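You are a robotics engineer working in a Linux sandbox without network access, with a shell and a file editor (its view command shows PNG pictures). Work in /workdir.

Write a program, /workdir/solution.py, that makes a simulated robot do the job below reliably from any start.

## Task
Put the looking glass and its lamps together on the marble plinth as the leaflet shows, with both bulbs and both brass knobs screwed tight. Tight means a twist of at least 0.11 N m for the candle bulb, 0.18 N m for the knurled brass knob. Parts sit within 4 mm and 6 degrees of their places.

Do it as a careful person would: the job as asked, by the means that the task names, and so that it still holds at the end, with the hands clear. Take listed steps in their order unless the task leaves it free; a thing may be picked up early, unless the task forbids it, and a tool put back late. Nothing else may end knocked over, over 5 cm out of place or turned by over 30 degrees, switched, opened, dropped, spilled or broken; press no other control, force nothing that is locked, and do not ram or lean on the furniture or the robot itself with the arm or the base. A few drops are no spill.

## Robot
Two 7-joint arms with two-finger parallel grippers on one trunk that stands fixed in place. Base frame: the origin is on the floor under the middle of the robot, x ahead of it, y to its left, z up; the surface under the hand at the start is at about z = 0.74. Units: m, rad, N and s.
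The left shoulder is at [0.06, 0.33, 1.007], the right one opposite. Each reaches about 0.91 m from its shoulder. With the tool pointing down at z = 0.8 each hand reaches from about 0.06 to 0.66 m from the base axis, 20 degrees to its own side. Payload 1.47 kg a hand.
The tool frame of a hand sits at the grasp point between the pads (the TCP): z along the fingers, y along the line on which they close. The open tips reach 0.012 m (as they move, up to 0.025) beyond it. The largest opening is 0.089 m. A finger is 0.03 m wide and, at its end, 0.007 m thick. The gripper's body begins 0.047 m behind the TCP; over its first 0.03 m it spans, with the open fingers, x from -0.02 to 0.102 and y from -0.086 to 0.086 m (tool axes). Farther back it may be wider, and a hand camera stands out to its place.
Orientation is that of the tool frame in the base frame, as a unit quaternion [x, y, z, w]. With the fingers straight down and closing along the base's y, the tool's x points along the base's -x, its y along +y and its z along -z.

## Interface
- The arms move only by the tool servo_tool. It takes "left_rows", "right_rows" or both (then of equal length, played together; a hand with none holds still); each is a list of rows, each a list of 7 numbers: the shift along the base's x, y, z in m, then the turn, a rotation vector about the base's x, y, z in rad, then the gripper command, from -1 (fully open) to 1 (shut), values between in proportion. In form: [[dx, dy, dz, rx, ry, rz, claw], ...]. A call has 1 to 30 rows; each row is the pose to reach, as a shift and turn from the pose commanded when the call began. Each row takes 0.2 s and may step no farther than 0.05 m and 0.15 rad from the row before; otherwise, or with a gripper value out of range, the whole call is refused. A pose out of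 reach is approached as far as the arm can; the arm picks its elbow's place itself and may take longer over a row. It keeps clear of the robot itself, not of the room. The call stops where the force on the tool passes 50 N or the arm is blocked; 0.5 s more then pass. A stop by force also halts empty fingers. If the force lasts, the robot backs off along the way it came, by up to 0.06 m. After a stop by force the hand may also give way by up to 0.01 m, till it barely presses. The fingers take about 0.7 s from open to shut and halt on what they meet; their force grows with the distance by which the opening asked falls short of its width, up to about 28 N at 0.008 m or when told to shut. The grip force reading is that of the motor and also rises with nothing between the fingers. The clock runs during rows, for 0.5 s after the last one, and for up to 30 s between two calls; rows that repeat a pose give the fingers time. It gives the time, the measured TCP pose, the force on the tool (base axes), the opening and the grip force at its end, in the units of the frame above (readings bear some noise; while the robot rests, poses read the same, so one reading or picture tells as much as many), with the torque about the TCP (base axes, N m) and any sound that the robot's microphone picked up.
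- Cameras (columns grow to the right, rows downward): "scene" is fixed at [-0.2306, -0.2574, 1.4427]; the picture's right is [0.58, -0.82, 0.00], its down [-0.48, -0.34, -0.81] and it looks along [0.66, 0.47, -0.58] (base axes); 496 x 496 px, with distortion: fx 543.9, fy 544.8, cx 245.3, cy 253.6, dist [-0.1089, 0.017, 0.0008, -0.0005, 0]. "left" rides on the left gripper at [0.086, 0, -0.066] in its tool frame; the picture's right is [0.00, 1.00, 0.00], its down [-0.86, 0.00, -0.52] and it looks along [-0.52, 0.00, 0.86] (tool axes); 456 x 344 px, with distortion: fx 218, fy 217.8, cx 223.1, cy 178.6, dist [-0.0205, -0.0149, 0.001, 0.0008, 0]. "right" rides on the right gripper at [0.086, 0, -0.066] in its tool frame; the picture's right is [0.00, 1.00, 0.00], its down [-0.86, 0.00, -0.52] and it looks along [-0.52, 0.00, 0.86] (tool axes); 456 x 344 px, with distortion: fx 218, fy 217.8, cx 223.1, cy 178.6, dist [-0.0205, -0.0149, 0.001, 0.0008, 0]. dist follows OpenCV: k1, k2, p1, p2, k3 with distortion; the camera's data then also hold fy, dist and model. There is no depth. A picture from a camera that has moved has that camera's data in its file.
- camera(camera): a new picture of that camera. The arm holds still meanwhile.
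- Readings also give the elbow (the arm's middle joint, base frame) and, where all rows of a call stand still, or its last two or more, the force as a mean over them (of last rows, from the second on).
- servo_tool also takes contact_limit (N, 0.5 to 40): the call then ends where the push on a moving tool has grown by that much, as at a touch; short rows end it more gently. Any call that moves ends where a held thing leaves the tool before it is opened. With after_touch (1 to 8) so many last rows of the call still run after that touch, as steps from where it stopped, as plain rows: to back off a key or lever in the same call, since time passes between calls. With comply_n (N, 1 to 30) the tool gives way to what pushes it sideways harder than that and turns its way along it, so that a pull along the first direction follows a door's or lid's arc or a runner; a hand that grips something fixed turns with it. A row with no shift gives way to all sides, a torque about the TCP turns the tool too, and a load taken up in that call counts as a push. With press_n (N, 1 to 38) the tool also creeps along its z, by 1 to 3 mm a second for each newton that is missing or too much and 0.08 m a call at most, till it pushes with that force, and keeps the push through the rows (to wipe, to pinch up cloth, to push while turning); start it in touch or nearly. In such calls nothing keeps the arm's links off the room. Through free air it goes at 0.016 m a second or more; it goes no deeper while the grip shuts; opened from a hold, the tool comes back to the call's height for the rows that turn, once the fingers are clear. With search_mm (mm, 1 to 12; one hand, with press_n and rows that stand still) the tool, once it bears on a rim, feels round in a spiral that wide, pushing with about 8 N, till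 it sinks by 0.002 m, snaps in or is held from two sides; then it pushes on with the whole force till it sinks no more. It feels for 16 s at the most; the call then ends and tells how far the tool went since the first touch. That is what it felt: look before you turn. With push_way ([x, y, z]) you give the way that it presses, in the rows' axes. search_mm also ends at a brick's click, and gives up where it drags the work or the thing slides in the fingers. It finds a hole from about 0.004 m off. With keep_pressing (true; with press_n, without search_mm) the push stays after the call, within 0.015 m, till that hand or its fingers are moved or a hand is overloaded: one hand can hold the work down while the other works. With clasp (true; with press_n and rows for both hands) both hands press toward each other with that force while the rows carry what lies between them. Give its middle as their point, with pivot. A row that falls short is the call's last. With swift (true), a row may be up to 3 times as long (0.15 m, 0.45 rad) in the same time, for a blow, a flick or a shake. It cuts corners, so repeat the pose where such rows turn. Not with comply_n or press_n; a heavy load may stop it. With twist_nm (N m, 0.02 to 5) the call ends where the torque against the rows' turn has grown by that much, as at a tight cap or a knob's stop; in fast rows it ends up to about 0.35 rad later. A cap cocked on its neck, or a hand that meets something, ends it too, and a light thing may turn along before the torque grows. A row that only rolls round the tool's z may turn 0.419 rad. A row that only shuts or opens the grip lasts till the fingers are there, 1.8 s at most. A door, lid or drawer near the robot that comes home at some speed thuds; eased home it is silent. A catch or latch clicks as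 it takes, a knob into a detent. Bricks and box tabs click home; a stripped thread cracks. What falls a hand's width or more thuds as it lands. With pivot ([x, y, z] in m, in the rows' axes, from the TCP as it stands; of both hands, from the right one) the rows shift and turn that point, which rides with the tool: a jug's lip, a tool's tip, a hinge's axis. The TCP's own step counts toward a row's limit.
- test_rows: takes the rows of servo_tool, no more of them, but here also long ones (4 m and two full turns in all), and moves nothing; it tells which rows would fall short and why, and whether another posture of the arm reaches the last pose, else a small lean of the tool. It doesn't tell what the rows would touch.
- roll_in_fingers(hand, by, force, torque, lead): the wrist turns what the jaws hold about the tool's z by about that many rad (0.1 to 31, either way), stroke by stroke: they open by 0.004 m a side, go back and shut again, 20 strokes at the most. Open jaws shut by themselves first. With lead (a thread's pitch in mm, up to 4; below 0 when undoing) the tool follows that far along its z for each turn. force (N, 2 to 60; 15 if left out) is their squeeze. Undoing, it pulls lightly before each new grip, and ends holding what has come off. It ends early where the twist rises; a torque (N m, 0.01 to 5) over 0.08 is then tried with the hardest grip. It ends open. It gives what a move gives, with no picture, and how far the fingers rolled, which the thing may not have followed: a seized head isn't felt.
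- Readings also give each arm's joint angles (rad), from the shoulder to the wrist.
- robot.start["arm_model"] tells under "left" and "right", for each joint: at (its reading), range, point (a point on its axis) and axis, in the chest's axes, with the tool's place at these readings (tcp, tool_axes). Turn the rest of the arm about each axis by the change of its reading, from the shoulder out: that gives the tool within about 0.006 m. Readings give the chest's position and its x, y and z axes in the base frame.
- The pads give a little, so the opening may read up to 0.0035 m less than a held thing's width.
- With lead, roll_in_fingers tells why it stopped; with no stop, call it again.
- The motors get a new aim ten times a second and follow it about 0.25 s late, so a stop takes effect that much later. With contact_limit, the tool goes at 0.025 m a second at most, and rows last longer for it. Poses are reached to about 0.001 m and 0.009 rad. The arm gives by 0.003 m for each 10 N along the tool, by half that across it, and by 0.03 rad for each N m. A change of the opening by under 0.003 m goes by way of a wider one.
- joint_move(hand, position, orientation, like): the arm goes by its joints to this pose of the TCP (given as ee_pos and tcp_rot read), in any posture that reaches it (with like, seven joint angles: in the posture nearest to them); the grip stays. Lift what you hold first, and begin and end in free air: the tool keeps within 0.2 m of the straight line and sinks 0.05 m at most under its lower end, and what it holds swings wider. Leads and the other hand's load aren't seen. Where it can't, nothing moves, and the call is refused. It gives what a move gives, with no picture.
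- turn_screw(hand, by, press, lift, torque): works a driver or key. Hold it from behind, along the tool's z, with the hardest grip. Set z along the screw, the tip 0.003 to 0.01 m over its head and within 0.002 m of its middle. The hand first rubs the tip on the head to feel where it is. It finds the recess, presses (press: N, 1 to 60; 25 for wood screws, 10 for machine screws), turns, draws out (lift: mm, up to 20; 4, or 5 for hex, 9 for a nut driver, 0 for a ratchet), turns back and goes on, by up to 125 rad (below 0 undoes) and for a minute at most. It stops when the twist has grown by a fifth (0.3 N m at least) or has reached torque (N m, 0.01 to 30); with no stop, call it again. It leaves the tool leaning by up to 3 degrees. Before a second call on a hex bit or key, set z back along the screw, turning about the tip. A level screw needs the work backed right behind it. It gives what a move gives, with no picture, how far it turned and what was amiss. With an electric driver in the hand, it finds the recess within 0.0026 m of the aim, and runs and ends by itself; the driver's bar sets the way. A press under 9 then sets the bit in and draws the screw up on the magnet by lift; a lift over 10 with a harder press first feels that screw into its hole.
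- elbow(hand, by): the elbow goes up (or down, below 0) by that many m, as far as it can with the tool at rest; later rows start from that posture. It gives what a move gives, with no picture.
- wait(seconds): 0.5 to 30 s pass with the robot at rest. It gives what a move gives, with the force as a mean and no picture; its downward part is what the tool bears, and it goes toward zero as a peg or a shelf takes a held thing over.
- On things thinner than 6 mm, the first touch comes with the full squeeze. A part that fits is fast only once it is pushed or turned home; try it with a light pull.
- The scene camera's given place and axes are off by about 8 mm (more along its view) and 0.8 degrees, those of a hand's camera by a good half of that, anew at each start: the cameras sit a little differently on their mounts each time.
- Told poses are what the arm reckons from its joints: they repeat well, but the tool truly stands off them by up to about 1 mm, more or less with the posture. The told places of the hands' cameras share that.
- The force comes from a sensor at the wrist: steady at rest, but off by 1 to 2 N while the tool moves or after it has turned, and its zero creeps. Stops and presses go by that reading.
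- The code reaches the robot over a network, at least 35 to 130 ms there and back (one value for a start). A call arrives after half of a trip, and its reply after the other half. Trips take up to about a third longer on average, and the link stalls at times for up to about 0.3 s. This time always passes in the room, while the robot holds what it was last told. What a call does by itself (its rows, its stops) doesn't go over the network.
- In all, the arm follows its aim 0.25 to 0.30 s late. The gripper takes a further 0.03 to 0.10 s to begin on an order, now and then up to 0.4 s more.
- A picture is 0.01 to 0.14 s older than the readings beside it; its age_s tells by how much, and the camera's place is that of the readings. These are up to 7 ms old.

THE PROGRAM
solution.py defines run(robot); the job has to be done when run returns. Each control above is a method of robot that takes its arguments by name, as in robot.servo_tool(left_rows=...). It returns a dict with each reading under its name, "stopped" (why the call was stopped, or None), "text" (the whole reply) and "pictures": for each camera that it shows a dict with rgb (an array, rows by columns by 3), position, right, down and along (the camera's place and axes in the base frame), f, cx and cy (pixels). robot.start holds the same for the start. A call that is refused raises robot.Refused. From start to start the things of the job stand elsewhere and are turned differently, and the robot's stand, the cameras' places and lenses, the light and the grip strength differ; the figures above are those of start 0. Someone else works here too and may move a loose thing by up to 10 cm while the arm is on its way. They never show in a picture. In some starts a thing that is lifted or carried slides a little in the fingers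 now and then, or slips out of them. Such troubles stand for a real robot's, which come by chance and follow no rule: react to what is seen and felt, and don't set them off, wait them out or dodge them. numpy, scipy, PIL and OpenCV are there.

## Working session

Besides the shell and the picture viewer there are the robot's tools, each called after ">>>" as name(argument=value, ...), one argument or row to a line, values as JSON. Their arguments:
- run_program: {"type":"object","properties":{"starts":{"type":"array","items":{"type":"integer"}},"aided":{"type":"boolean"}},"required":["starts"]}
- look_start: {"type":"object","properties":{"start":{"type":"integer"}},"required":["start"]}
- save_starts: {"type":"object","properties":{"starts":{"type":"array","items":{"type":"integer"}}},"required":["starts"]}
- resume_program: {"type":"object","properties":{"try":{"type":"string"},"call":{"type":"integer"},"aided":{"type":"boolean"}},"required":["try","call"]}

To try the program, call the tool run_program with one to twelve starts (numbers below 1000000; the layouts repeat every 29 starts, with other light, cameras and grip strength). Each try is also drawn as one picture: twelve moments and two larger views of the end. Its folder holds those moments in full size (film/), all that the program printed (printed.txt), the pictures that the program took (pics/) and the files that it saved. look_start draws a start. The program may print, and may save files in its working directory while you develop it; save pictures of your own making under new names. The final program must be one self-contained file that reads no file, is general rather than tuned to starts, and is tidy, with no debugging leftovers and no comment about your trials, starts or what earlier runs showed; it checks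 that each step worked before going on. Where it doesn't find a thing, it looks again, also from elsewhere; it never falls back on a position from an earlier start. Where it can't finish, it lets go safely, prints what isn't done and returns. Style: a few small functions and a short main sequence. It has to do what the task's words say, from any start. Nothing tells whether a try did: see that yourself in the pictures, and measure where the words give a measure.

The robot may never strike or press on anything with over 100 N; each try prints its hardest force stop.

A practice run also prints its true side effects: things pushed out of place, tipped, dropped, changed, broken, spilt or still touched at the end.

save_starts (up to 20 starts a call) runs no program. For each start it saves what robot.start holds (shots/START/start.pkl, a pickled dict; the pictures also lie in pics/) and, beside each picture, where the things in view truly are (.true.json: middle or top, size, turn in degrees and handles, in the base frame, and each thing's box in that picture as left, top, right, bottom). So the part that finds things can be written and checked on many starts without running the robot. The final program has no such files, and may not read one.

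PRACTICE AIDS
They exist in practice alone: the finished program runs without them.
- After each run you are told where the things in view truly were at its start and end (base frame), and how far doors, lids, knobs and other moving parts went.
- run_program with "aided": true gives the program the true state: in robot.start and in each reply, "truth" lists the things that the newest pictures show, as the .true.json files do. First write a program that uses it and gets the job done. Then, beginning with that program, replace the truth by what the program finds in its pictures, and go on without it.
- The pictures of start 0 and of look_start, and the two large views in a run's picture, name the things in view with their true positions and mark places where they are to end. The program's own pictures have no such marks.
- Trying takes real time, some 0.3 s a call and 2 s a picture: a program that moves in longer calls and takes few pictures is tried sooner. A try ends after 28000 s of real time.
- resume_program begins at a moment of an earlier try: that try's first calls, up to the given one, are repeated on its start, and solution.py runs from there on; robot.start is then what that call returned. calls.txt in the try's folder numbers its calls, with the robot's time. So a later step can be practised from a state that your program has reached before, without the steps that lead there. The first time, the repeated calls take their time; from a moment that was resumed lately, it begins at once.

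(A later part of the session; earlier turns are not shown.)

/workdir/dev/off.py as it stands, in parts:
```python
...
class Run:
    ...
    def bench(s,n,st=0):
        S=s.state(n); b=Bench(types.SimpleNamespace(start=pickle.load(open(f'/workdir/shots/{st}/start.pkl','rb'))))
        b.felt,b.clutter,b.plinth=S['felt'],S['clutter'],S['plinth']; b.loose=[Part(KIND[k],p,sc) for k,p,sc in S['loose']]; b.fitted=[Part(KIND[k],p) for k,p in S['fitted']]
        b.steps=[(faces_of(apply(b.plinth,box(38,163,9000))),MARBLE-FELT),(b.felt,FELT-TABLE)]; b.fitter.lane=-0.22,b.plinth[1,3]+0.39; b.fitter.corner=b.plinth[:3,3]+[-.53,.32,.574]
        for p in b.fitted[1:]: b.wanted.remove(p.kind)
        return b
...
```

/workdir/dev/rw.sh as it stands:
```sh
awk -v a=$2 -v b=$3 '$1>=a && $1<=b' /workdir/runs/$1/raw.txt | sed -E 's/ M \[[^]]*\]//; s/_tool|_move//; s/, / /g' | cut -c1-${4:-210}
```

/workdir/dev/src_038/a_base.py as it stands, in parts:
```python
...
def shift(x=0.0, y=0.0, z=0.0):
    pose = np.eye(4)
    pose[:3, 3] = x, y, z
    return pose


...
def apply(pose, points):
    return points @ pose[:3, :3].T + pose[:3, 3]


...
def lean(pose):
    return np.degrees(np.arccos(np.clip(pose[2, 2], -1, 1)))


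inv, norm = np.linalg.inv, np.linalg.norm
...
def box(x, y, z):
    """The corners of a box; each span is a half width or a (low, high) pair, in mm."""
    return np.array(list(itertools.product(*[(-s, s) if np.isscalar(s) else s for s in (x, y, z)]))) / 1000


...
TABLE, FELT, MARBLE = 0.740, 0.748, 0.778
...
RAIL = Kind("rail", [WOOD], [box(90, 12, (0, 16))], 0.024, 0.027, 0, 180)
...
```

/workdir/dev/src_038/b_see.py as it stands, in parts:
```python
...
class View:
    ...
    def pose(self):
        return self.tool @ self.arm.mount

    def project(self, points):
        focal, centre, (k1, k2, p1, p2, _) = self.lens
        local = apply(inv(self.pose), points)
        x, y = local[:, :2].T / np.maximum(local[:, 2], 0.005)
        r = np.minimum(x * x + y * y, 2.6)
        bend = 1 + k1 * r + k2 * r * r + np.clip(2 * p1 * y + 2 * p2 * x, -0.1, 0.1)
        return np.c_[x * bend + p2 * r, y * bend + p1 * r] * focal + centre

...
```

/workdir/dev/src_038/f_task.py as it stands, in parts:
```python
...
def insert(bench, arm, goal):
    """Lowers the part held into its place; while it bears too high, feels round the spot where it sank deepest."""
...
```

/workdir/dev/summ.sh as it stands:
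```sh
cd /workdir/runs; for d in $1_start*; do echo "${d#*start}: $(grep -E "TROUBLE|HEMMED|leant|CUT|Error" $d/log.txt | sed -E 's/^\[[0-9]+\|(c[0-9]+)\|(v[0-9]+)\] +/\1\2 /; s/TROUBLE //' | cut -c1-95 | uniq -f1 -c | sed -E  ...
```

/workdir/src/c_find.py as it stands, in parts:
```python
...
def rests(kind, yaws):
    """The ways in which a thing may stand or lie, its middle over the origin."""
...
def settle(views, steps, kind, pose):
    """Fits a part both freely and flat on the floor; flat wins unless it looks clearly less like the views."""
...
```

>>> run_program(
  starts=[215,221,212,217,300,301,302,303,304,305,306,307],
  aided=true,
)

```text
start 215: the program ran to its end; ended at 1824 s after 740 calls; force stops 0; side effects: none; picture: runs/038_start215/film.png
truly, at the start (base frame, m): frosted lamp shade middle [0.601, -0.109, 0.805], turned -176.0 degrees; grooved post middle [0.425, 0.468, 0.758], turned -90.0 degrees; frosted lamp shade middle [0.516, -0.195, 0.805], turned -72.0 degrees; grooved post middle [0.425, 0.398, 0.758], turned -90.0 degrees; two-sided mirror pane middle [0.585, 0.403, 0.823], turned -90.0 degrees; top rail middle [0.34, 0.152, 0.756], turned -8.0 degrees; candle bulb middle [0.371, -0.249, 0.794], turned -142.0 degrees; knurled brass knob middle [0.321, -0.005, 0.762], turned -43.0 degrees; candle bulb middle [0.445, -0.119, 0.794], turned 35.0 degrees; knurled brass knob middle [0.431, -0.328, 0.754], turned 62.0 degrees; marble plinth middle [0.515, 0.118, 0.778], turned -90.0 degrees; green felt board middle [0.455, 0.118, 0.756], turned -90.0 degrees; looking glass leaflet middle [0.766, 0.072, 0.873], turned -87.0 degrees
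truly, at the end (base frame, m): frosted lamp shade middle [0.515, -0.016, 0.838], turned -41.0 degrees; grooved post middle [0.515, 0.192, 0.856], turned -93.0 degrees; frosted lamp shade middle [0.514, 0.252, 0.838], turned -23.0 degrees; grooved post middle [0.515, 0.045, 0.856], turned 88.0 degrees; two-sided mirror pane middle [0.515, 0.119, 0.853], turned 90.0 degrees; top rail middle [0.515, 0.118, 0.938], turned -89.0 degrees; candle bulb middle [0.515, 0.252, 0.837], turned 176.0 degrees; knurled brass knob middle [0.515, 0.045, 0.96], turned 57.0 degrees; candle bulb middle [0.515, -0.016, 0.836], turned -144.0 degrees; knurled brass knob middle [0.515, 0.192, 0.96], turned 82.0 degrees; pink t-shirt middle [0.734, -0.406, 0.781], its own corners (two of the hem, then the upper outer ends) [[0.815, -0.409, 0.745], [0.729, -0.429, 0.746], [0.714, -0.324, 0.755], [0.792, -0.465, 0.75]], the middle of its top edge [0.639, -0.352, 0.745], 16% lying open; small washing tub middle [0.74, -0.402, 0.785], turned 90.0 degrees
truly, parts that move: pedal bin lid turns from 0 (shut) to 94 (open) degrees: -0 at the start, -0 to -0 on the way, -0 at the end

start 221: the program ran to its end; ended at 1679 s after 701 calls; force stops 0; side effects: none; picture: runs/038_start221/film.png
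truly, at the start (base frame, m): frosted lamp shade middle [0.388, -0.044, 0.805], turned 7.0 degrees; grooved post middle [0.375, 0.518, 0.758], turned -90.0 degrees; frosted lamp shade middle [0.552, 0.045, 0.805], turned 176.0 degrees; grooved post middle [0.375, 0.448, 0.758], turned -90.0 degrees; two-sided mirror pane middle [0.535, 0.453, 0.823], turned -90.0 degrees; top rail middle [0.355, 0.258, 0.756], turned -70.0 degrees; candle bulb middle [0.558, 0.112, 0.794], turned -9.0 degrees; knurled brass knob middle [0.307, -0.295, 0.752], turned 129.0 degrees; candle bulb middle [0.25, -0.157, 0.794], turned 162.0 degrees; knurled brass knob middle [0.247, 0.254, 0.762], turned 131.0 degrees; looking glass leaflet middle [0.721, 0.059, 0.873], turned -94.0 degrees; marble plinth middle [0.465, 0.168, 0.778], turned -90.0 degrees; green felt board middle [0.405, 0.168, 0.756], turned -90.0 degrees; pink t-shirt middle [0.684, -0.356, 0.781], its own corners (two of the hem, then the upper outer ends) [[0.765, -0.359, 0.745], [0.679, -0.379, 0.746], [0.664, -0.274, 0.755], [0.742, -0.415, 0.75]], the middle of its top edge [0.589, -0.302, 0.745], 16% lying open; small washing tub middle [0.69, -0.352, 0.785], turned 90.0 degrees
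truly, at the end (base frame, m): frosted lamp shade middle [0.466, 0.303, 0.838], turned 112.0 degrees; frosted lamp shade middle [0.465, 0.034, 0.838], turned -79.0 degrees; grooved post middle [0.465, 0.094, 0.856], turned 88.0 degrees; two-sided mirror pane middle [0.465, 0.168, 0.853], turned 90.0 degrees; top rail middle [0.465, 0.167, 0.938], turned -89.0 degrees; candle bulb middle [0.465, 0.034, 0.837], turned -96.0 degrees; knurled brass knob middle [0.465, 0.242, 0.96], turned 175.0 degrees; knurled brass knob middle [0.465, 0.094, 0.96], turned -40.0 degrees; pink t-shirt middle [0.684, -0.356, 0.781], its own corners (two of the hem, then the upper outer ends) [[0.765, -0.359, 0.745], [0.679, -0.379, 0.746], [0.664, -0.274, 0.755], [0.742, -0.415, 0.75]], the middle of its top edge [0.589, -0.302, 0.745], 16% lying open; small washing tub middle [0.69, -0.352, 0.785], turned 90.0 degrees
truly, parts that move: pedal bin lid turns from 0 (shut) to 94 (open) degrees: -0 at the start, -0 to -0 on the way, -0 at the end

start 212: the program ran to its end; ended at 1813 s after 782 calls; force stops 0; side effects: none; picture: runs/038_start212/film.png
truly, at the start (base frame, m): frosted lamp shade middle [0.434, -0.26, 0.766], turned 171.0 degrees; grooved post middle [0.375, 0.568, 0.758], turned -90.0 degrees; frosted lamp shade middle [0.25, 0.105, 0.805], turned -156.0 degrees; grooved post middle [0.375, 0.498, 0.758], turned -90.0 degrees; two-sided mirror pane middle [0.535, 0.503, 0.823], turned -90.0 degrees; top rail middle [0.276, 0.285, 0.756], turned -99.0 degrees; candle bulb middle [0.386, -0.086, 0.794], turned 28.0 degrees; knurled brass knob middle [0.371, 0.172, 0.762], turned 76.0 degrees; candle bulb middle [0.535, -0.189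, 0.786], turned -136.0 degrees; knurled brass knob middle [0.555, 0.028, 0.762], turned 130.0 degrees; marble plinth middle [0.465, 0.218, 0.778], turned -90.0 degrees; green felt board middle [0.405, 0.218, 0.756], turned -90.0 degrees; looking glass leaflet middle [0.695, 0.159, 0.873], turned -91.0 degrees
truly, at the end (base frame, m): frosted lamp shade middle [0.465, 0.352, 0.838], turned 131.0 degrees; grooved post middle [0.464, 0.292, 0.856], turned -93.0 degrees; frosted lamp shade middle [0.466, 0.084, 0.838], turned 93.0 degrees; grooved post middle [0.465, 0.145, 0.856], turned 89.0 degrees; two-sided mirror pane middle [0.464, 0.218, 0.853], turned 90.0 degrees; top rail middle [0.464, 0.218, 0.938], turned -89.0 degrees; candle bulb middle [0.465, 0.084, 0.837], turned -155.0 degrees; knurled brass knob middle [0.465, 0.145, 0.96], turned -90.0 degrees; candle bulb middle [0.464, 0.352, 0.836], turned -15.0 degrees; knurled brass knob middle [0.465, 0.292, 0.96], turned -178.0 degrees; pink t-shirt middle [0.684, -0.306, 0.781], its own corners (two of the hem, then the upper outer ends) [[0.765, -0.309, 0.745], [0.679, -0.329, 0.746], [0.663, -0.224, 0.755], [0.742, -0.365, 0.75]], the middle of its top edge [0.589, -0.252, 0.745], 16% lying open; small washing tub middle [0.69, -0.302, 0.785], turned 90.0 degrees; looking glass leaflet middle [0.695, 0.159, 0.873], turned -91.0 degrees; marble plinth middle [0.465, 0.218, 0.778], turned -90.0 degrees
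truly, parts that move: pedal bin lid turns from 0 (shut) to 94 (open) degrees: -0 at the start, -0 to -0 on the way, -0 at the end

start 217: the program ran to its end; ended at 1969 s after 898 calls; force stops 0; side effects: none; picture: runs/038_start217/film.png
truly, at the start (base frame, m): frosted lamp shade middle [0.474, -0.276, 0.797], turned 176.0 degrees; grooved post middle [0.475, 0.518, 0.758], turned -90.0 degrees; frosted lamp shade middle [0.368, -0.093, 0.805], turned 174.0 degrees; grooved post middle [0.475, 0.448, 0.758], turned -90.0 degrees; two-sided mirror pane middle [0.635, 0.453, 0.823], turned -90.0 degrees; top rail middle [0.43, 0.294, 0.756], turned -109.0 degrees; candle bulb middle [0.467, 0.011, 0.794], turned 85.0 degrees; knurled brass knob middle [0.359, -0.269, 0.754], turned -34.0 degrees; candle bulb middle [0.337, -0.012, 0.786], turned -84.0 degrees; knurled brass knob middle [0.392, -0.004, 0.762], turned -112.0 degrees; green felt board middle [0.505, 0.168, 0.756], turned -90.0 degrees; marble plinth middle [0.565, 0.168, 0.778], turned -90.0 degrees
truly, at the end (base frame, m): frosted lamp shade middle [0.565, 0.303, 0.838], turned 176.0 degrees; grooved post middle [0.565, 0.242, 0.856], turned -93.0 degrees; frosted lamp shade middle [0.565, 0.033, 0.838], turned 129.0 degrees; grooved post middle [0.565, 0.095, 0.856], turned 88.0 degrees; two-sided mirror pane middle [0.565, 0.169, 0.853], turned 90.0 degrees; top rail middle [0.564, 0.17, 0.938], turned 91.0 degrees; candle bulb middle [0.565, 0.034, 0.837], turned -77.0 degrees; knurled brass knob middle [0.565, 0.242, 0.96], turned -154.0 degrees; candle bulb middle [0.565, 0.302, 0.836], turned 113.0 degrees; knurled brass knob middle [0.565, 0.095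, 0.96], turned 168.0 degrees; pink t-shirt middle [0.784, -0.356, 0.781], its own corners (two of the hem, then the upper outer ends) [[0.865, -0.36, 0.745], [0.779, -0.379, 0.746], [0.763, -0.274, 0.755], [0.842, -0.415, 0.75]], the middle of its top edge [0.689, -0.303, 0.745], 16% lying open; small washing tub middle [0.79, -0.352, 0.785], turned 90.0 degrees; marble plinth middle [0.565, 0.168, 0.778], turned -90.0 degrees; looking glass leaflet middle [0.824, 0.157, 0.873], turned -102.0 degrees
truly, parts that move: pedal bin lid turns from 0 (shut) to 94 (open) degrees: -0 at the start, -0 to -0 on the way, -0 at the end

start 300: the program ran to its end; ended at 2163 s after 1033 calls; force stops 0; side effects: none; picture: runs/038_start300/film.png
truly, at the start (base frame, m): frosted lamp shade middle [0.395, -0.243, 0.805], turned 127.0 degrees; grooved post middle [0.375, 0.468, 0.758], turned -90.0 degrees; frosted lamp shade middle [0.483, -0.154, 0.805], turned 52.0 degrees; grooved post middle [0.375, 0.398, 0.758], turned -90.0 degrees; two-sided mirror pane middle [0.535, 0.403, 0.823], turned -90.0 degrees; top rail middle [0.393, 0.265, 0.756], turned 90.0 degrees; candle bulb middle [0.532, -0.247, 0.794], turned 92.0 degrees; knurled brass knob middle [0.273, 0.045, 0.762], turned -100.0 degrees; candle bulb middle [0.305, -0.26, 0.794], turned -158.0 degrees; knurled brass knob middle [0.517, -0.083, 0.762], turned 41.0 degrees; marble plinth middle [0.465, 0.118, 0.778], turned -90.0 degrees; pink t-shirt middle [0.684, -0.406, 0.781], its own corners (two of the hem, then the upper outer ends) [[0.765, -0.409, 0.745], [0.679, -0.429, 0.746], [0.664, -0.324, 0.755], [0.742, -0.465, 0.75]], the middle of its top edge [0.589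, -0.352, 0.745], 16% lying open; green felt board middle [0.405, 0.118, 0.756], turned -90.0 degrees; small washing tub middle [0.69, -0.402, 0.785], turned 90.0 degrees; looking glass leaflet middle [0.724, 0.085, 0.873], turned -96.0 degrees
truly, at the end (base frame, m): frosted lamp shade middle [0.465, 0.252, 0.838], turned -84.0 degrees; grooved post middle [0.464, 0.191, 0.856], turned -92.0 degrees; frosted lamp shade middle [0.465, -0.016, 0.838], turned 57.0 degrees; grooved post middle [0.465, 0.044, 0.856], turned 88.0 degrees; two-sided mirror pane middle [0.465, 0.117, 0.853], turned -90.0 degrees; top rail middle [0.464, 0.117, 0.938], turned 91.0 degrees; candle bulb middle [0.465, -0.016, 0.837], turned -136.0 degrees; knurled brass knob middle [0.464, 0.191, 0.96], turned -123.0 degrees; candle bulb middle [0.464, 0.252, 0.837], turned 51.0 degrees; knurled brass knob middle [0.465, 0.044, 0.96], turned 39.0 degrees; pink t-shirt middle [0.684, -0.406, 0.781], its own corners (two of the hem, then the upper outer ends) [[0.765, -0.409, 0.745], [0.679, -0.429, 0.746], [0.664, -0.324, 0.755], [0.742, -0.465, 0.75]], the middle of its top edge [0.589, -0.352, 0.745], 16% lying open; small washing tub middle [0.69, -0.402, 0.785], turned 90.0 degrees
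truly, parts that move: pedal bin lid turns from 0 (shut) to 94 (open) degrees: -0 at the start, -0 to -0 on the way, -0 at the end

start 301: the program ran to its end; ended at 1641 s after 683 calls; force stops 0; side effects: none; picture: runs/038_start301/film.png
truly, at the start (base frame, m): frosted lamp shade middle [0.448, -0.089, 0.805], turned -76.0 degrees; grooved post middle [0.425, 0.518, 0.758], turned -90.0 degrees; frosted lamp shade middle [0.646, -0.117, 0.797], turned 99.0 degrees; grooved post middle [0.425, 0.448, 0.758], turned -90.0 degrees; two-sided mirror pane middle [0.585, 0.453, 0.823], turned -90.0 degrees; top rail middle [0.333, 0.276, 0.756], turned -117.0 degrees; candle bulb middle [0.275, -0.017, 0.786], turned -28.0 degrees; knurled brass knob middle [0.273, 0.047, 0.754], turned 93.0 degrees; candle bulb middle [0.497, -0.219, 0.794], turned 36.0 degrees; knurled brass knob middle [0.345, 0.118, 0.762], turned 27.0 degrees; marble plinth middle [0.515, 0.168, 0.778], turned -90.0 degrees; green felt board middle [0.455, 0.168, 0.756], turned -90.0 degrees; pink t-shirt middle [0.734, -0.356, 0.781], its own corners (two of the hem, then the upper outer ends) [[0.815, -0.36, 0.745], [0.729, -0.379, 0.746], [0.713, -0.274, 0.755], [0.792, -0.415, 0.75]], the middle of its top edge [0.639, -0.303, 0.745], 16% lying open
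truly, at the end (base frame, m): frosted lamp shade middle [0.515, 0.034, 0.838], turned -136.0 degrees; grooved post middle [0.515, 0.242, 0.856], turned -93.0 degrees; frosted lamp shade middle [0.516, 0.303, 0.838], turned 129.0 degrees; grooved post middle [0.514, 0.094, 0.856], turned 89.0 degrees; two-sided mirror pane middle [0.515, 0.169, 0.853], turned -90.0 degrees; top rail middle [0.514, 0.167, 0.938], turned -89.0 degrees; candle bulb middle [0.514, 0.034, 0.836], turned -43.0 degrees; knurled brass knob middle [0.515, 0.242, 0.96], turned 66.0 degrees; candle bulb middle [0.515, 0.302, 0.837], turned 129.0 degrees; knurled brass knob middle [0.514, 0.094, 0.96], turned 158.0 degrees; pink t-shirt middle [0.734, -0.356, 0.781], its own corners (two of the hem, then the upper outer ends) [[0.815, -0.36, 0.745], [0.729, -0.379, 0.746], [0.713, -0.274, 0.755], [0.792, -0.415, 0.75]], the middle of its top edge [0.639, -0.303, 0.745], 16% lying open; small washing tub middle [0.74, -0.352, 0.785], turned 90.0 degrees; looking glass leaflet middle [0.785, 0.156, 0.873], turned -102.0 degrees; marble plinth middle [0.515, 0.168, 0.778], turned -90.0 degrees
truly, parts that move: pedal bin lid turns from 0 (shut) to 94 (open) degrees: -0 at the start, -0 to -0 on the way, -0 at the end

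start 302: the program ran to its end; ended at 1967 s after 840 calls; force stops 0; side effects: none; picture: runs/038_start302/film.png
truly, at the start (base frame, m): frosted lamp shade middle [0.601, -0.109, 0.805], turned -176.0 degrees; grooved post middle [0.425, 0.468, 0.758], turned -90.0 degrees; frosted lamp shade middle [0.516, -0.195, 0.805], turned -72.0 degrees; grooved post middle [0.425, 0.398, 0.758], turned -90.0 degrees; two-sided mirror pane middle [0.585, 0.403, 0.823], turned -90.0 degrees; top rail middle [0.34, 0.152, 0.756], turned -8.0 degrees; candle bulb middle [0.371, -0.249, 0.794], turned -142.0 degrees; knurled brass knob middle [0.321, -0.005, 0.762], turned -43.0 degrees; candle bulb middle [0.445, -0.119, 0.794], turned 35.0 degrees; knurled brass knob middle [0.431, -0.328, 0.754], turned 62.0 degrees; marble plinth middle [0.515, 0.118, 0.778], turned -90.0 degrees; green felt board middle [0.455, 0.118, 0.756], turned -90.0 degrees; looking glass leaflet middle [0.766, 0.072, 0.873], turned -87.0 degrees
truly, at the end (base frame, m): frosted lamp shade middle [0.515, -0.015, 0.838], turned -37.0 degrees; grooved post middle [0.515, 0.193, 0.856], turned -93.0 degrees; frosted lamp shade middle [0.515, 0.253, 0.838], turned -17.0 degrees; grooved post middle [0.515, 0.045, 0.856], turned 88.0 degrees; two-sided mirror pane middle [0.515, 0.119, 0.853], turned 90.0 degrees; top rail middle [0.514, 0.118, 0.938], turned -89.0 degrees; candle bulb middle [0.514, 0.253, 0.836], turned -110.0 degrees; knurled brass knob middle [0.515, 0.045, 0.96], turned -126.0 degrees; candle bulb middle [0.515, -0.015, 0.836], turned -145.0 degrees; knurled brass knob middle [0.515, 0.193, 0.96], turned -81.0 degrees; pink t-shirt middle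 [0.734, -0.406, 0.781], its own corners (two of the hem, then the upper outer ends) [[0.815, -0.409, 0.745], [0.729, -0.429, 0.746], [0.714, -0.324, 0.755], [0.792, -0.465, 0.75]], the middle of its top edge [0.639, -0.352, 0.745], 16% lying open; small washing tub middle [0.74, -0.402, 0.785], turned 90.0 degrees
truly, parts that move: pedal bin lid turns from 0 (shut) to 94 (open) degrees: -0 at the start, -0 to -0 on the way, -0 at the end

start 303: the program ran to its end; ended at 1831 s after 760 calls; force stops 0; side effects: none; picture: runs/038_start303/film.png
truly, at the start (base frame, m): frosted lamp shade middle [0.595, -0.313, 0.797], turned 80.0 degrees; grooved post middle [0.525, 0.518, 0.758], turned -90.0 degrees; frosted lamp shade middle [0.601, -0.162, 0.805], turned 111.0 degrees; grooved post middle [0.525, 0.448, 0.758], turned -90.0 degrees; two-sided mirror pane middle [0.685, 0.453, 0.823], turned -90.0 degrees; top rail middle [0.508, 0.226, 0.756], turned 100.0 degrees; candle bulb middle [0.729, -0.174, 0.786], turned 118.0 degrees; knurled brass knob middle [0.373, 0.315, 0.754], turned 74.0 degrees; candle bulb middle [0.417, -0.125, 0.794], turned 178.0 degrees; knurled brass knob middle [0.534, -0.129, 0.762], turned -87.0 degrees; green felt board middle [0.555, 0.168, 0.756], turned -90.0 degrees; marble plinth middle [0.615, 0.168, 0.778], turned -90.0 degrees; looking glass leaflet middle [0.877, 0.191, 0.873], turned -91.0 degrees; pink t-shirt middle [0.834, -0.356, 0.781], its own corners (two of the hem, then the upper outer ends) [[0.915, -0.359, 0.745], [0.829, -0.379, 0.746], [0.814, -0.274, 0.755], [0.892, -0.415, 0.75]], the middle of its top edge [0.739, -0.302, 0.745], 16% lying open
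truly, at the end (base frame, m): frosted lamp shade middle [0.615, 0.302, 0.838], turned -100.0 degrees; frosted lamp shade middle [0.615, 0.035, 0.838], turned -69.0 degrees; grooved post middle [0.615, 0.094, 0.856], turned 87.0 degrees; two-sided mirror pane middle [0.615, 0.168, 0.853], turned 91.0 degrees; top rail middle [0.614, 0.167, 0.938], turned -89.0 degrees; candle bulb middle [0.615, 0.034, 0.837], turned 166.0 degrees; knurled brass knob middle [0.615, 0.241, 0.96], turned 150.0 degrees; knurled brass knob middle [0.615, 0.094, 0.96], turned -150.0 degrees; pink t-shirt middle [0.834, -0.356, 0.781], its own corners (two of the hem, then the upper outer ends) [[0.915, -0.359, 0.745], [0.829, -0.379, 0.746], [0.814, -0.274, 0.755], [0.892, -0.415, 0.75]], the middle of its top edge [0.739, -0.302, 0.745], 16% lying open; small washing tub middle [0.84, -0.352, 0.785], turned 90.0 degrees; marble plinth middle [0.615, 0.168, 0.778], turned -90.0 degrees
truly, parts that move: pedal bin lid turns from 0 (shut) to 94 (open) degrees: -0 at the start, -0 to -0 on the way, -0 at the end

start 304: the program ran to its end; ended at 1688 s after 696 calls; force stops 0; side effects: none; picture: runs/038_start304/film.png
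truly, at the start (base frame, m): frosted lamp shade middle [0.475, -0.275, 0.797], turned 176.0 degrees; grooved post middle [0.475, 0.518, 0.758], turned -90.0 degrees; frosted lamp shade middle [0.368, -0.093, 0.805], turned 174.0 degrees; grooved post middle [0.475, 0.448, 0.758], turned -90.0 degrees; two-sided mirror pane middle [0.635, 0.453, 0.823], turned -90.0 degrees; top rail middle [0.43, 0.294, 0.756], turned -109.0 degrees; candle bulb middle [0.467, 0.011, 0.794], turned 85.0 degrees; knurled brass knob middle [0.359, -0.269, 0.754], turned -34.0 degrees; candle bulb middle [0.337, -0.012, 0.786], turned -84.0 degrees; knurled brass knob middle [0.392, -0.004, 0.762], turned -112.0 degrees; green felt board middle [0.505, 0.168, 0.756], turned -90.0 degrees; marble plinth middle [0.565, 0.168, 0.778], turned -90.0 degrees
truly, at the end (base frame, m): frosted lamp shade middle [0.565, 0.302, 0.838], turned -109.0 degrees; grooved post middle [0.565, 0.242, 0.856], turned -93.0 degrees; frosted lamp shade middle [0.565, 0.035, 0.838], turned 145.0 degrees; grooved post middle [0.565, 0.094, 0.856], turned 87.0 degrees; two-sided mirror pane middle [0.565, 0.168, 0.853], turned 90.0 degrees; top rail middle [0.564, 0.167, 0.938], turned -90.0 degrees; candle bulb middle [0.565, 0.034, 0.837], turned -77.0 degrees; knurled brass knob middle [0.566, 0.243, 0.96], turned 35.0 degrees; candle bulb middle [0.565, 0.302, 0.837], turned -170.0 degrees; knurled brass knob middle [0.566, 0.094, 0.96], turned 170.0 degrees; pink t-shirt middle [0.784, -0.356, 0.781], its own corners (two of the hem, then the upper outer ends) [[0.865, -0.359, 0.745], [0.779, -0.379, 0.746], [0.764, -0.274, 0.755], [0.842, -0.415, 0.75]], the middle of its top edge [0.689, -0.302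, 0.745], 16% lying open; small washing tub middle [0.79, -0.352, 0.785], turned 90.0 degrees; marble plinth middle [0.565, 0.168, 0.778], turned -90.0 degrees
truly, parts that move: pedal bin lid turns from 0 (shut) to 94 (open) degrees: -0 at the start, -0 to -0 on the way, -0 at the end

start 305: the program ran to its end; ended at 1865 s after 770 calls; force stops 0; side effects: none; picture: runs/038_start305/film.png
truly, at the start (base frame, m): frosted lamp shade middle [0.478, -0.082, 0.805], turned -175.0 degrees; grooved post middle [0.425, 0.518, 0.758], turned -90.0 degrees; frosted lamp shade middle [0.321, -0.127, 0.805], turned 39.0 degrees; grooved post middle [0.425, 0.448, 0.758], turned -90.0 degrees; two-sided mirror pane middle [0.585, 0.453, 0.823], turned -90.0 degrees; top rail middle [0.341, -0.015, 0.756], turned 5.0 degrees; candle bulb middle [0.302, 0.091, 0.794], turned -162.0 degrees; knurled brass knob middle [0.435, 0.176, 0.762], turned 12.0 degrees; candle bulb middle [0.563, -0.236, 0.786], turned -166.0 degrees; knurled brass knob middle [0.36, -0.232, 0.754], turned -112.0 degrees; marble plinth middle [0.515, 0.168, 0.778], turned -90.0 degrees; green felt board middle [0.455, 0.168, 0.756], turned -90.0 degrees; looking glass leaflet middle [0.753, 0.152, 0.873], turned -87.0 degrees
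truly, at the end (base frame, m): frosted lamp shade middle [0.516, 0.035, 0.838], turned -116.0 degrees; grooved post middle [0.515, 0.242, 0.856], turned -93.0 degrees; frosted lamp shade middle [0.515, 0.303, 0.838], turned 69.0 degrees; grooved post middle [0.515, 0.094, 0.856], turned 87.0 degrees; two-sided mirror pane middle [0.515, 0.168, 0.853], turned 91.0 degrees; top rail middle [0.514, 0.168, 0.938], turned 91.0 degrees; candle bulb middle [0.515, 0.034, 0.837], turned 37.0 degrees; knurled brass knob middle [0.515, 0.094, 0.96], turned -142.0 degrees; candle bulb middle [0.515, 0.302, 0.837], turned 61.0 degrees; knurled brass knob middle [0.515, 0.242, 0.96], turned -59.0 degrees; pink t-shirt middle [0.734, -0.356, 0.781], its own corners (two of the hem, then the upper outer ends) [[0.815, -0.359, 0.745], [0.729, -0.379, 0.746], [0.714, -0.274, 0.755], [0.792, -0.415, 0.75]], the middle of its top edge [0.639, -0.302, 0.745], 16% lying open; small washing tub middle [0.74, -0.352, 0.785], turned 90.0 degrees; looking glass leaflet middle [0.753, 0.152, 0.873], turned -87.0 degrees; marble plinth middle [0.515, 0.168, 0.778], turned -90.0 degrees
truly, parts that move: pedal bin lid turns from 0 (shut) to 94 (open) degrees: -0 at the start, -0 to -0 on the way, -0 at the end

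start 306: the program ran to its end; ended at 1731 s after 718 calls; force stops 0; side effects: none; picture: runs/038_start306/film.png
truly, at the start (base frame, m): frosted lamp shade middle [0.443, -0.118, 0.805], turned 73.0 degrees; grooved post middle [0.425, 0.468, 0.758], turned -90.0 degrees; frosted lamp shade middle [0.369, -0.321, 0.797], turned 157.0 degrees; grooved post middle [0.425, 0.398, 0.758], turned -90.0 degrees; two-sided mirror pane middle [0.585, 0.403, 0.823], turned -90.0 degrees; top rail middle [0.307, 0.132, 0.756], turned -70.0 degrees; candle bulb middle [0.406, 0.125, 0.794], turned 40.0 degrees; knurled brass knob middle [0.515, -0.261, 0.762], turned -14.0 degrees; candle bulb middle [0.326, -0.036, 0.794], turned 38.0 degrees; knurled brass knob middle [0.419, 0.013, 0.762], turned -37.0 degrees; marble plinth middle [0.515, 0.118, 0.778], turned -90.0 degrees; green felt board middle [0.455, 0.118, 0.756], turned -90.0 degrees; looking glass leaflet middle [0.752, 0.219, 0.873], turned -86.0 degrees; pink t-shirt middle [0.734, -0.406, 0.781], its own corners (two of the hem, then the upper outer ends) [[0.815, -0.409, 0.745], [0.729, -0.429, 0.746], [0.714, -0.324, 0.755], [0.792, -0.465, 0.75]], the middle of its top edge [0.639, -0.352, 0.745], 16% lying open
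truly, at the end (base frame, m): frosted lamp shade middle [0.514, -0.017, 0.838], turned -93.0 degrees; grooved post middle [0.515, 0.193, 0.856], turned -93.0 degrees; frosted lamp shade middle [0.515, 0.253, 0.838], turned 36.0 degrees; grooved post middle [0.515, 0.044, 0.856], turned 87.0 degrees; two-sided mirror pane middle [0.515, 0.119, 0.853], turned 90.0 degrees; top rail middle [0.514, 0.118, 0.938], turned 90.0 degrees; candle bulb middle [0.514, -0.016, 0.836], turned -155.0 degrees; knurled brass knob middle [0.515, 0.193, 0.96], turned 96.0 degrees; candle bulb middle [0.515, 0.252, 0.836], turned 98.0 degrees; knurled brass knob middle [0.515, 0.044, 0.96], turned -147.0 degrees; pink t-shirt middle [0.734, -0.406, 0.781], its own corners (two of the hem, then the upper outer ends) [[0.815, -0.409, 0.745], [0.729, -0.429, 0.746], [0.714, -0.324, 0.755], [0.792, -0.465, 0.75]], the middle of its top edge [0.639, -0.352, 0.745], 16% lying open; small washing tub middle [0.74, -0.402, 0.785], turned 90.0 degrees; looking glass leaflet middle [0.752, 0.219, 0.873], turned -86.0 degrees
truly, parts that move: pedal bin lid turns from 0 (shut) to 94 (open) degrees: -0 at the start, -0 to -0 on the way, -0 at the end

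start 307: the program ran to its end; ended at 1773 s after 962 calls; force stops 0; side effects: none; picture: runs/038_start307/film.png
truly, at the start (base frame, m): frosted lamp shade middle [0.456, 0.263, 0.805], turned 35.0 degrees; grooved post middle [0.475, 0.568, 0.758], turned -90.0 degrees; frosted lamp shade middle [0.641, -0.153, 0.805], turned -16.0 degrees; grooved post middle [0.475, 0.498, 0.758], turned -90.0 degrees; two-sided mirror pane middle [0.635, 0.503, 0.823], turned -90.0 degrees; top rail middle [0.416, 0.07, 0.756], turned -37.0 degrees; candle bulb middle [0.674, -0.04, 0.786], turned 40.0 degrees; knurled brass knob middle [0.367, 0.356, 0.762], turned 52.0 degrees; candle bulb middle [0.522, -0.202, 0.786], turned 113.0 degrees; knurled brass knob middle [0.35, -0.12, 0.762], turned -62.0 degrees; marble plinth middle [0.565, 0.218, 0.778], turned -90.0 degrees; green felt board middle [0.505, 0.218, 0.756], turned -90.0 degrees; looking glass leaflet middle [0.803, 0.255, 0.873], turned -96.0 degrees; pink t-shirt middle [0.784, -0.306, 0.781], its own corners (two of the hem, then the upper outer ends) [[0.865, -0.309, 0.745], [0.779, -0.329, 0.746], [0.763, -0.224, 0.755], [0.842, -0.365, 0.75]], the middle of its top edge [0.689, -0.252, 0.745], 16% lying open
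truly, at the end (base frame, m): frosted lamp shade middle [0.566, 0.085, 0.838], turned 110.0 degrees; grooved post middle [0.565, 0.292, 0.856], turned -91.0 degrees; grooved post middle [0.565, 0.144, 0.856], turned 90.0 degrees; two-sided mirror pane middle [0.564, 0.217, 0.853], turned 90.0 degrees; top rail middle [0.416, 0.07, 0.756], turned -37.0 degrees; candle bulb middle [0.565, 0.084, 0.837], turned -62.0 degrees; knurled brass knob middle [0.367, 0.356, 0.762], turned 52.0 degrees; knurled brass knob middle [0.35, -0.12, 0.762], turned -62.0 degrees; green felt board middle [0.505, 0.218, 0.756], turned -90.0 degrees; marble plinth middle [0.565, 0.218, 0.778], turned -90.0 degrees; pink t-shirt middle [0.784, -0.306, 0.781], its own corners (two of the hem, then the upper outer ends) [[0.865, -0.309, 0.745], [0.779, -0.329, 0.746], [0.763, -0.224, 0.755], [0.842, -0.365, 0.75]], the middle of its top edge [0.689, -0.252, 0.745], 16% lying open; small washing tub middle [0.79, -0.302, 0.785], turned 90.0 degrees; looking glass leaflet middle [0.803, 0.255, 0.873], turned -96.0 degrees
truly, parts that move: pedal bin lid turns from 0 (shut) to 94 (open) degrees: -0 at the start, -0 to -0 on the way, -0 at the end
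```

```bash
cd /workdir; sh dev/summ.sh 038 8; grep -h REFUSED runs/038_start*/log.txt | sed -E 's/([0-9]\.[0-9]{3})[0-9]+/\1/g' | cut -c1-260 | head; sed -n '/MOVE pane/,$p' runs/038_start307/log.txt | grep -v "^Trying" | cut -c1-170 | head -50
```

```text
212: 1 c254v56 the shade slipped out of the fingers; 1
215: 1 c169v42 joint_move was refused: it found no way there; nothing moved; 1
217: 2 c469v91 the post is not where it was seen;1 c828v160 the knob slipped out of the fingers; 1
221: 1 c520v108 joint_move was refused: it found no way there; nothing moved; 1
300: 1 c371v62 the shade does not go into its place;1 c635v109 the post is not where it was seen; 1
301:  1
302: 1 c391v78 the post does not go into its place;1 c467v91 the post is not where it was seen;1 c681v131 the knob slipped out of the fingers; 1
303:  1
304:  1
305: 1 c322v72 the post is not where it was seen; 1
306: 1 c276v63 the shade is not where it was seen; 1
307: 13 c557v112 there is no way to take the rail;1 c963v208 CUT; 0
[381|c169|v42] REFUSED joint_move {'hand': 'left', 'position': [0.449, 0.287, 1.05], 'orientation': [-0.605, 0.789, 0.063, 0.082], 'like': [-0.913, -0.577, 0.899, 2.130, 0.253, 1.329, -1.970]} it found no way there; nothing moved
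[1048|c520|v108] REFUSED joint_move {'hand': 'right', 'position': [0.246, 0.251, 1.05], 'orientation': [0.861, 0.497, 0.090, -0.052], 'like': [1.278, 0.292, 0.0, 1.490, -0.052, 1.155, 0.247]} it found no way there; nothing moved
[1032|c497|v100] == MOVE pane [0.565  0.2182 0.778 ] real 1523 cpu 147
[1052|c512|v104]   found 0.61 pane@[0.6354 0.5036 0.823 ] lean 0.0 ERR [0.4 0.6 0. ] true tilt 0 yaw 90.1/-90.0
[1052|c512|v104]   plan left pick [0.635 0.504] yaw 90 tilt 0 c 0.1 -> [0.565 0.218 0.778] lean 0 FINAL 
[1067|c523|v106]   approach  pane@[0.6351 0.503  0.823 ] lean 0.0 ERR [0.1 0.  0. ] true tilt 0 yaw 90.2/-90.0 like [0.74, 0.74]
[1081|c530|v106]   lower -> 152.0 [0.0, 0.3, -1.4]
[1098|c535|v106]   lower -> -0.1 [0.0, 0.1, -2.1]
[1104|c542|v108]   confirm 0.47 [-0.7 -1.6  0. ] goal pane@[0.565  0.2182 0.853 ] lean 0.0 ERR [1.  1.2 0. ] true tilt 0 yaw -90.0/90.0
[1104|c542|v108] == MOVE rail [0.565  0.2182 0.93  ] real 1627 cpu 153
[1125|c557|v112]   found 0.70 rail@[0.4162 0.0699 0.76  ] lean 90.0 ERR [ 0.2 -0.1  4. ] true tilt 0 yaw 143.3/-37.0
[1125|c557|v112] TROUBLE there is no way to take the rail
[1125|c557|v112]   DRAW OUT rail@[0.4162 0.0699 0.76  ] lean 90.0 ERR [ 0.2 -0.1  4. ] true tilt 0 yaw 143.3/-37.0
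[1161|c578|v116]   found 0.70 rail@[0.416  0.0703 0.76  ] lean 90.0 ERR [-0.   0.3  4. ] true tilt 0 yaw 143.2/-37.0
[1161|c578|v116] TROUBLE there is no way to take the rail
[1161|c578|v116]   DRAW OUT rail@[0.416  0.0703 0.76  ] lean 90.0 ERR [-0.   0.3  4. ] true tilt 0 yaw 143.2/-37.0
[1200|c599|v120]   found 0.68 rail@[0.416  0.0701 0.76  ] lean 90.0 ERR [0.  0.1 4. ] true tilt 0 yaw 143.3/-37.0
[1200|c599|v120] TROUBLE there is no way to take the rail
[1200|c599|v120]   DRAW OUT rail@[0.416  0.0701 0.76  ] lean 90.0 ERR [0.  0.1 4. ] true tilt 0 yaw 143.3/-37.0
[1221|c605|v120] SURVEY
[1265|c646|v132]   found 0.72 rail@[0.4161 0.0696 0.756 ] lean 0.0 ERR [ 0.1 -0.4  0. ] true tilt 0 yaw 143.2/-37.0
[1265|c646|v132]   found 0.67 knob@[ 0.3502 -0.1203  0.7627] lean 0.0 ERR [ 0.2 -0.3  0.7] true tilt 0
[1265|c646|v132]   found 0.65 knob@[0.3672 0.3561 0.7627] lean 0.0 ERR [0.2 0.1 0.7] true tilt 0
[1286|c659|v136]   found 0.68 rail@[0.4161 0.0702 0.76  ] lean 90.0 ERR [0.1 0.2 4. ] true tilt 0 yaw 143.3/-37.0
[1286|c659|v136] TROUBLE there is no way to take the rail
[1286|c659|v136]   DRAW OUT rail@[0.4161 0.0702 0.76  ] lean 90.0 ERR [0.1 0.2 4. ] true tilt 0 yaw 143.3/-37.0
[1322|c680|v140]   found 0.71 rail@[0.4162 0.07   0.76  ] lean 90.0 ERR [ 0.2 -0.   4. ] true tilt 0 yaw 143.3/-37.0
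[1322|c680|v140] TROUBLE there is no way to take the rail
[1322|c680|v140]   DRAW OUT rail@[0.4162 0.07   0.76  ] lean 90.0 ERR [ 0.2 -0.   4. ] true tilt 0 yaw 143.3/-37.0
[1361|c701|v144]   found 0.66 rail@[0.4157 0.0702 0.76  ] lean 90.0 ERR [-0.3  0.2  4. ] true tilt 0 yaw 143.4/-37.0
[1361|c701|v144] TROUBLE there is no way to take the rail
[1361|c701|v144]   DRAW OUT rail@[0.4157 0.0702 0.76  ] lean 90.0 ERR [-0.3  0.2  4. ] true tilt 0 yaw 143.4/-37.0
[1382|c707|v144] SURVEY
[1426|c747|v156]   found 0.72 rail@[0.4162 0.0696 0.756 ] lean 0.0 ERR [ 0.2 -0.4  0. ] true tilt 0 yaw 143.2/-37.0
[1426|c747|v156]   found 0.71 knob@[0.367  0.3559 0.7627] lean 0.0 ERR [-0.  -0.1  0.7] true tilt 0
[1426|c747|v156]   found 0.71 knob@[ 0.3499 -0.1203  0.7627] lean 0.0 ERR [-0.1 -0.3  0.7] true tilt 0
[1448|c760|v160]   found 0.72 rail@[0.4161 0.0701 0.76  ] lean 90.0 ERR [0.1 0.1 4. ] true tilt 0 yaw 143.2/-37.0
[1448|c760|v160] TROUBLE there is no way to take the rail
[1448|c760|v160]   DRAW OUT rail@[0.4161 0.0701 0.76  ] lean 90.0 ERR [0.1 0.1 4. ] true tilt 0 yaw 143.2/-37.0
[1483|c781|v164]   found 0.68 rail@[0.4162 0.07   0.76  ] lean 90.0 ERR [0.2 0.  4. ] true tilt 0 yaw 143.2/-37.0
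[1483|c781|v164] TROUBLE there is no way to take the rail
[1483|c781|v164]   DRAW OUT rail@[0.4162 0.07   0.76  ] lean 90.0 ERR [0.2 0.  4. ] true tilt 0 yaw 143.2/-37.0
[1522|c802|v168]   found 0.74 rail@[0.4159 0.0703 0.76  ] lean 90.0 ERR [-0.1  0.3  4. ] true tilt 0 yaw 143.3/-37.0
[1522|c802|v168] TROUBLE there is no way to take the rail
[1522|c802|v168]   DRAW OUT rail@[0.4159 0.0703 0.76  ] lean 90.0 ERR [-0.1  0.3  4. ] true tilt 0 yaw 143.3/-37.0
[1543|c808|v168] SURVEY
[1586|c848|v180]   found 0.63 rail@[0.4159 0.0696 0.756 ] lean 0.0 ERR [-0.1 -0.4  0. ] true tilt 0 yaw 143.2/-37.0
[1586|c848|v180]   found 0.69 knob@[ 0.3497 -0.1206  0.7627] lean 0.0 ERR [-0.3 -0.6  0.7] true tilt 0
[1586|c848|v180]   found 0.66 knob@[0.3669 0.3559 0.7627] lean 0.0 ERR [-0.1 -0.1  0.7] true tilt 0
[1608|c861|v184]   found 0.75 rail@[0.4157 0.0706 0.76  ] lean 90.0 ERR [-0.3  0.6  4. ] true tilt 0 yaw 143.2/-37.0
[1608|c861|v184] TROUBLE there is no way to take the rail
[1608|c861|v184]   DRAW OUT rail@[0.4157 0.0706 0.76  ] lean 90.0 ERR [-0.3  0.6  4. ] true tilt 0 yaw 143.2/-37.0
```

```bash
cd /workdir; sh dev/rw.sh 038_start215 166 171 200; cat > dev/t3.py <<'E'
import sys; sys.path.insert(0,'dev')
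from off import *
import re,os
def bright(v,P): return cv2.remap(v.image,np.float32([v.project(P)]),None,cv2.INTER_LINEAR).mean()
def con(views,pose):
    C=[]
    for v in views:
        face=16*(apply(inv(pose),v.pose[:3,3])[2]>0)
        h,b=(bright(v,apply(pose,box(x,1,(face,face)))) for x in (74,62)); C.append(1-h/b)
    return np.array(C)
for d in sorted(glob.glob('runs/037_*')+glob.glob('runs/038_*')):
    r,st=int(d[5:8]),int(d.split('start')[1]); R=Run(r,st)
    ns=[int(m[1]) for l in open(d+'/log.txt') if (m:=re.search(r'v(\d+)\]   found [\d.]+ rail',l))]
    for n in ns[:1]*(st%2)+(ns[1:4] if r==37 else ns[-1:]):
        V=R[n-4:n] if n>24 else R[10:16]+R[0:6]; b=R.bench(max(n,24)); T=[t for v in V for t in v.truth if t['name'].endswith('top rail')][-1]
        c=np.array(T['centre']); V=sorted(V,key=lambda v:norm(v.pose[:3,3]-c))[:6]; out=[]
        for rest in rests(RAIL,[T['yaw']]):
            p=settle(V,b.steps,RAIL,shift(*c[:2],FELT)@rest); out.append(f'{lean(p.pose):3.0f} s{p.score:.2f} c{con(V,p.pose).mean():5.2f}')
        print(r,st,n,'tilt',T['tilt'],' | '.join(out))
E
timeout 570 python3 dev/t3.py
```

```text
166 servo left 377.0 [0.3715 -0.2454 0.8303] F [-0.1 0.0 -0.2] w 0.0343 27.8 q [1.035 0.644 0.017 1.592 0.138 0.728 2.525] el [0.171 0.142 1.21] 
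167 servo left 379.5 [0.3714 -0.246 1.049] F [0.0 -0.1 -0.4] w 0.0343 27.6 q [1.038 0.499 0.003 1.187 0.106 1.278 2.59] el [0.1541 0.1699 1.2392] 
168 joint left 381.0 [0.4415 -0.2459 1.0495] F [0.0 -0.1 -0.3] w 0.0343 27.5 q [0.948 0.723 -0.005 0.824 0.126 1.426 2.506] el [0.1959 0.1411 1.1919] 
170 joint left 382.3 [0.3715 -0.2463 1.0496] F [-0.1 0.0 -0.5] w 0.0343 27.8 q [1.04 0.499 0.0 1.185 0.108 1.278 2.588] el [0.1541 0.1691 1.2391] 
171 servo left 384.7 [0.3715 -0.2457 0.8501] F [-0.2 0.3 -0.6] w 0.0343 27.8 q [1.04 0.616 0.01 1.58 0.138 0.768 2.529] el [0.1669 0.147 1.2159] 
37 12 32 tilt 0   0 s0.65 c 0.50 |  93 s0.45 c-0.01
37 12 36 tilt 90  27 s0.26 c-0.01 |  90 s0.58 c 0.05
37 12 40 tilt 90  25 s0.25 c-0.01 |  90 s0.52 c 0.04
37 14 32 tilt 0   0 s0.72 c 0.63 |  90 s0.53 c-0.01
37 14 36 tilt 90  23 s0.33 c 0.00 |  90 s0.77 c 0.08
37 14 40 tilt 90   0 s0.27 c 0.00 |  90 s0.78 c 0.08
37 17 20 tilt 0   0 s0.72 c 0.49 | 107 s0.50 c-0.00
37 17 32 tilt 0   0 s0.76 c 0.69 |  99 s0.74 c-0.00
37 17 36 tilt 90  22 s0.51 c 0.01 |  90 s0.73 c-0.06
37 17 40 tilt 90  24 s0.48 c 0.01 |  90 s0.71 c-0.02
37 9 20 tilt 0   0 s0.67 c  nan |  90 s0.45 c -inf
37 9 32 tilt 0   0 s0.85 c 0.68 |  90 s0.42 c-0.00
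38 212 128 tilt 0   0 s0.77 c 0.63 |  90 s0.51 c-0.00
38 215 20 tilt 0   0 s0.74 c 0.34 |  72 s0.59 c-0.00
38 215 112 tilt 0   0 s0.66 c 0.63 |  90 s0.52 c 0.05
38 217 20 tilt 0   0 s0.75 c 0.56 |  90 s0.57 c-0.03
38 217 134 tilt 0   0 s0.58 c 0.68 |  90 s0.55 c-0.02
38 221 20 tilt 0   0 s0.73 c 0.34 | 107 s0.58 c 0.01
38 221 100 tilt 0   0 s0.71 c 0.53 |  84 s0.41 c 0.02
38 300 151 tilt 0   0 s0.78 c 0.61 |  62 s0.49 c 0.01
38 301 20 tilt 0   0 s0.81 c 0.50 | 108 s0.68 c-0.02
38 301 112 tilt 0   0 s0.66 c 0.68 |  90 s0.44 c-0.00
38 302 121 tilt 0   0 s0.68 c 0.68 |  90 s0.54 c 0.05
38 303 20 tilt 0   0 s0.72 c 0.60 |  90 s0.29 c 0.05
38 303 118 tilt 0   0 s0.67 c 0.64 |  90 s0.37 c-0.00
38 304 106 tilt 0   0 s0.59 c 0.66 |  90 s0.46 c-0.01
38 305 20 tilt 0   0 s0.72 c 0.39 |  90 s0.41 c-0.01
38 305 116 tilt 0   0 s0.69 c 0.74 |  80 s0.46 c 0.01
38 306 111 tilt 0   0 s0.72 c 0.56 |  90 s0.36 c-0.00
38 307 20 tilt 0   0 s0.69 c 0.54 |  90 s0.43 c-0.01
38 307 208 tilt 0   0 s0.61 c 0.71 |  90 s0.69 c-0.01/workdir/dev/t3.py:9: RuntimeWarning: invalid value encountered in scalar divide
  h,b=(bright(v,apply(pose,box(x,1,(face,face)))) for x in (74,62)); C.append(1-h/b)
/workdir/dev/t3.py:9: RuntimeWarning: divide by zero encountered in scalar divide
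  h,b=(bright(v,apply(pose,box(x,1,(face,face)))) for x in (74,62)); C.append(1-h/b)
```

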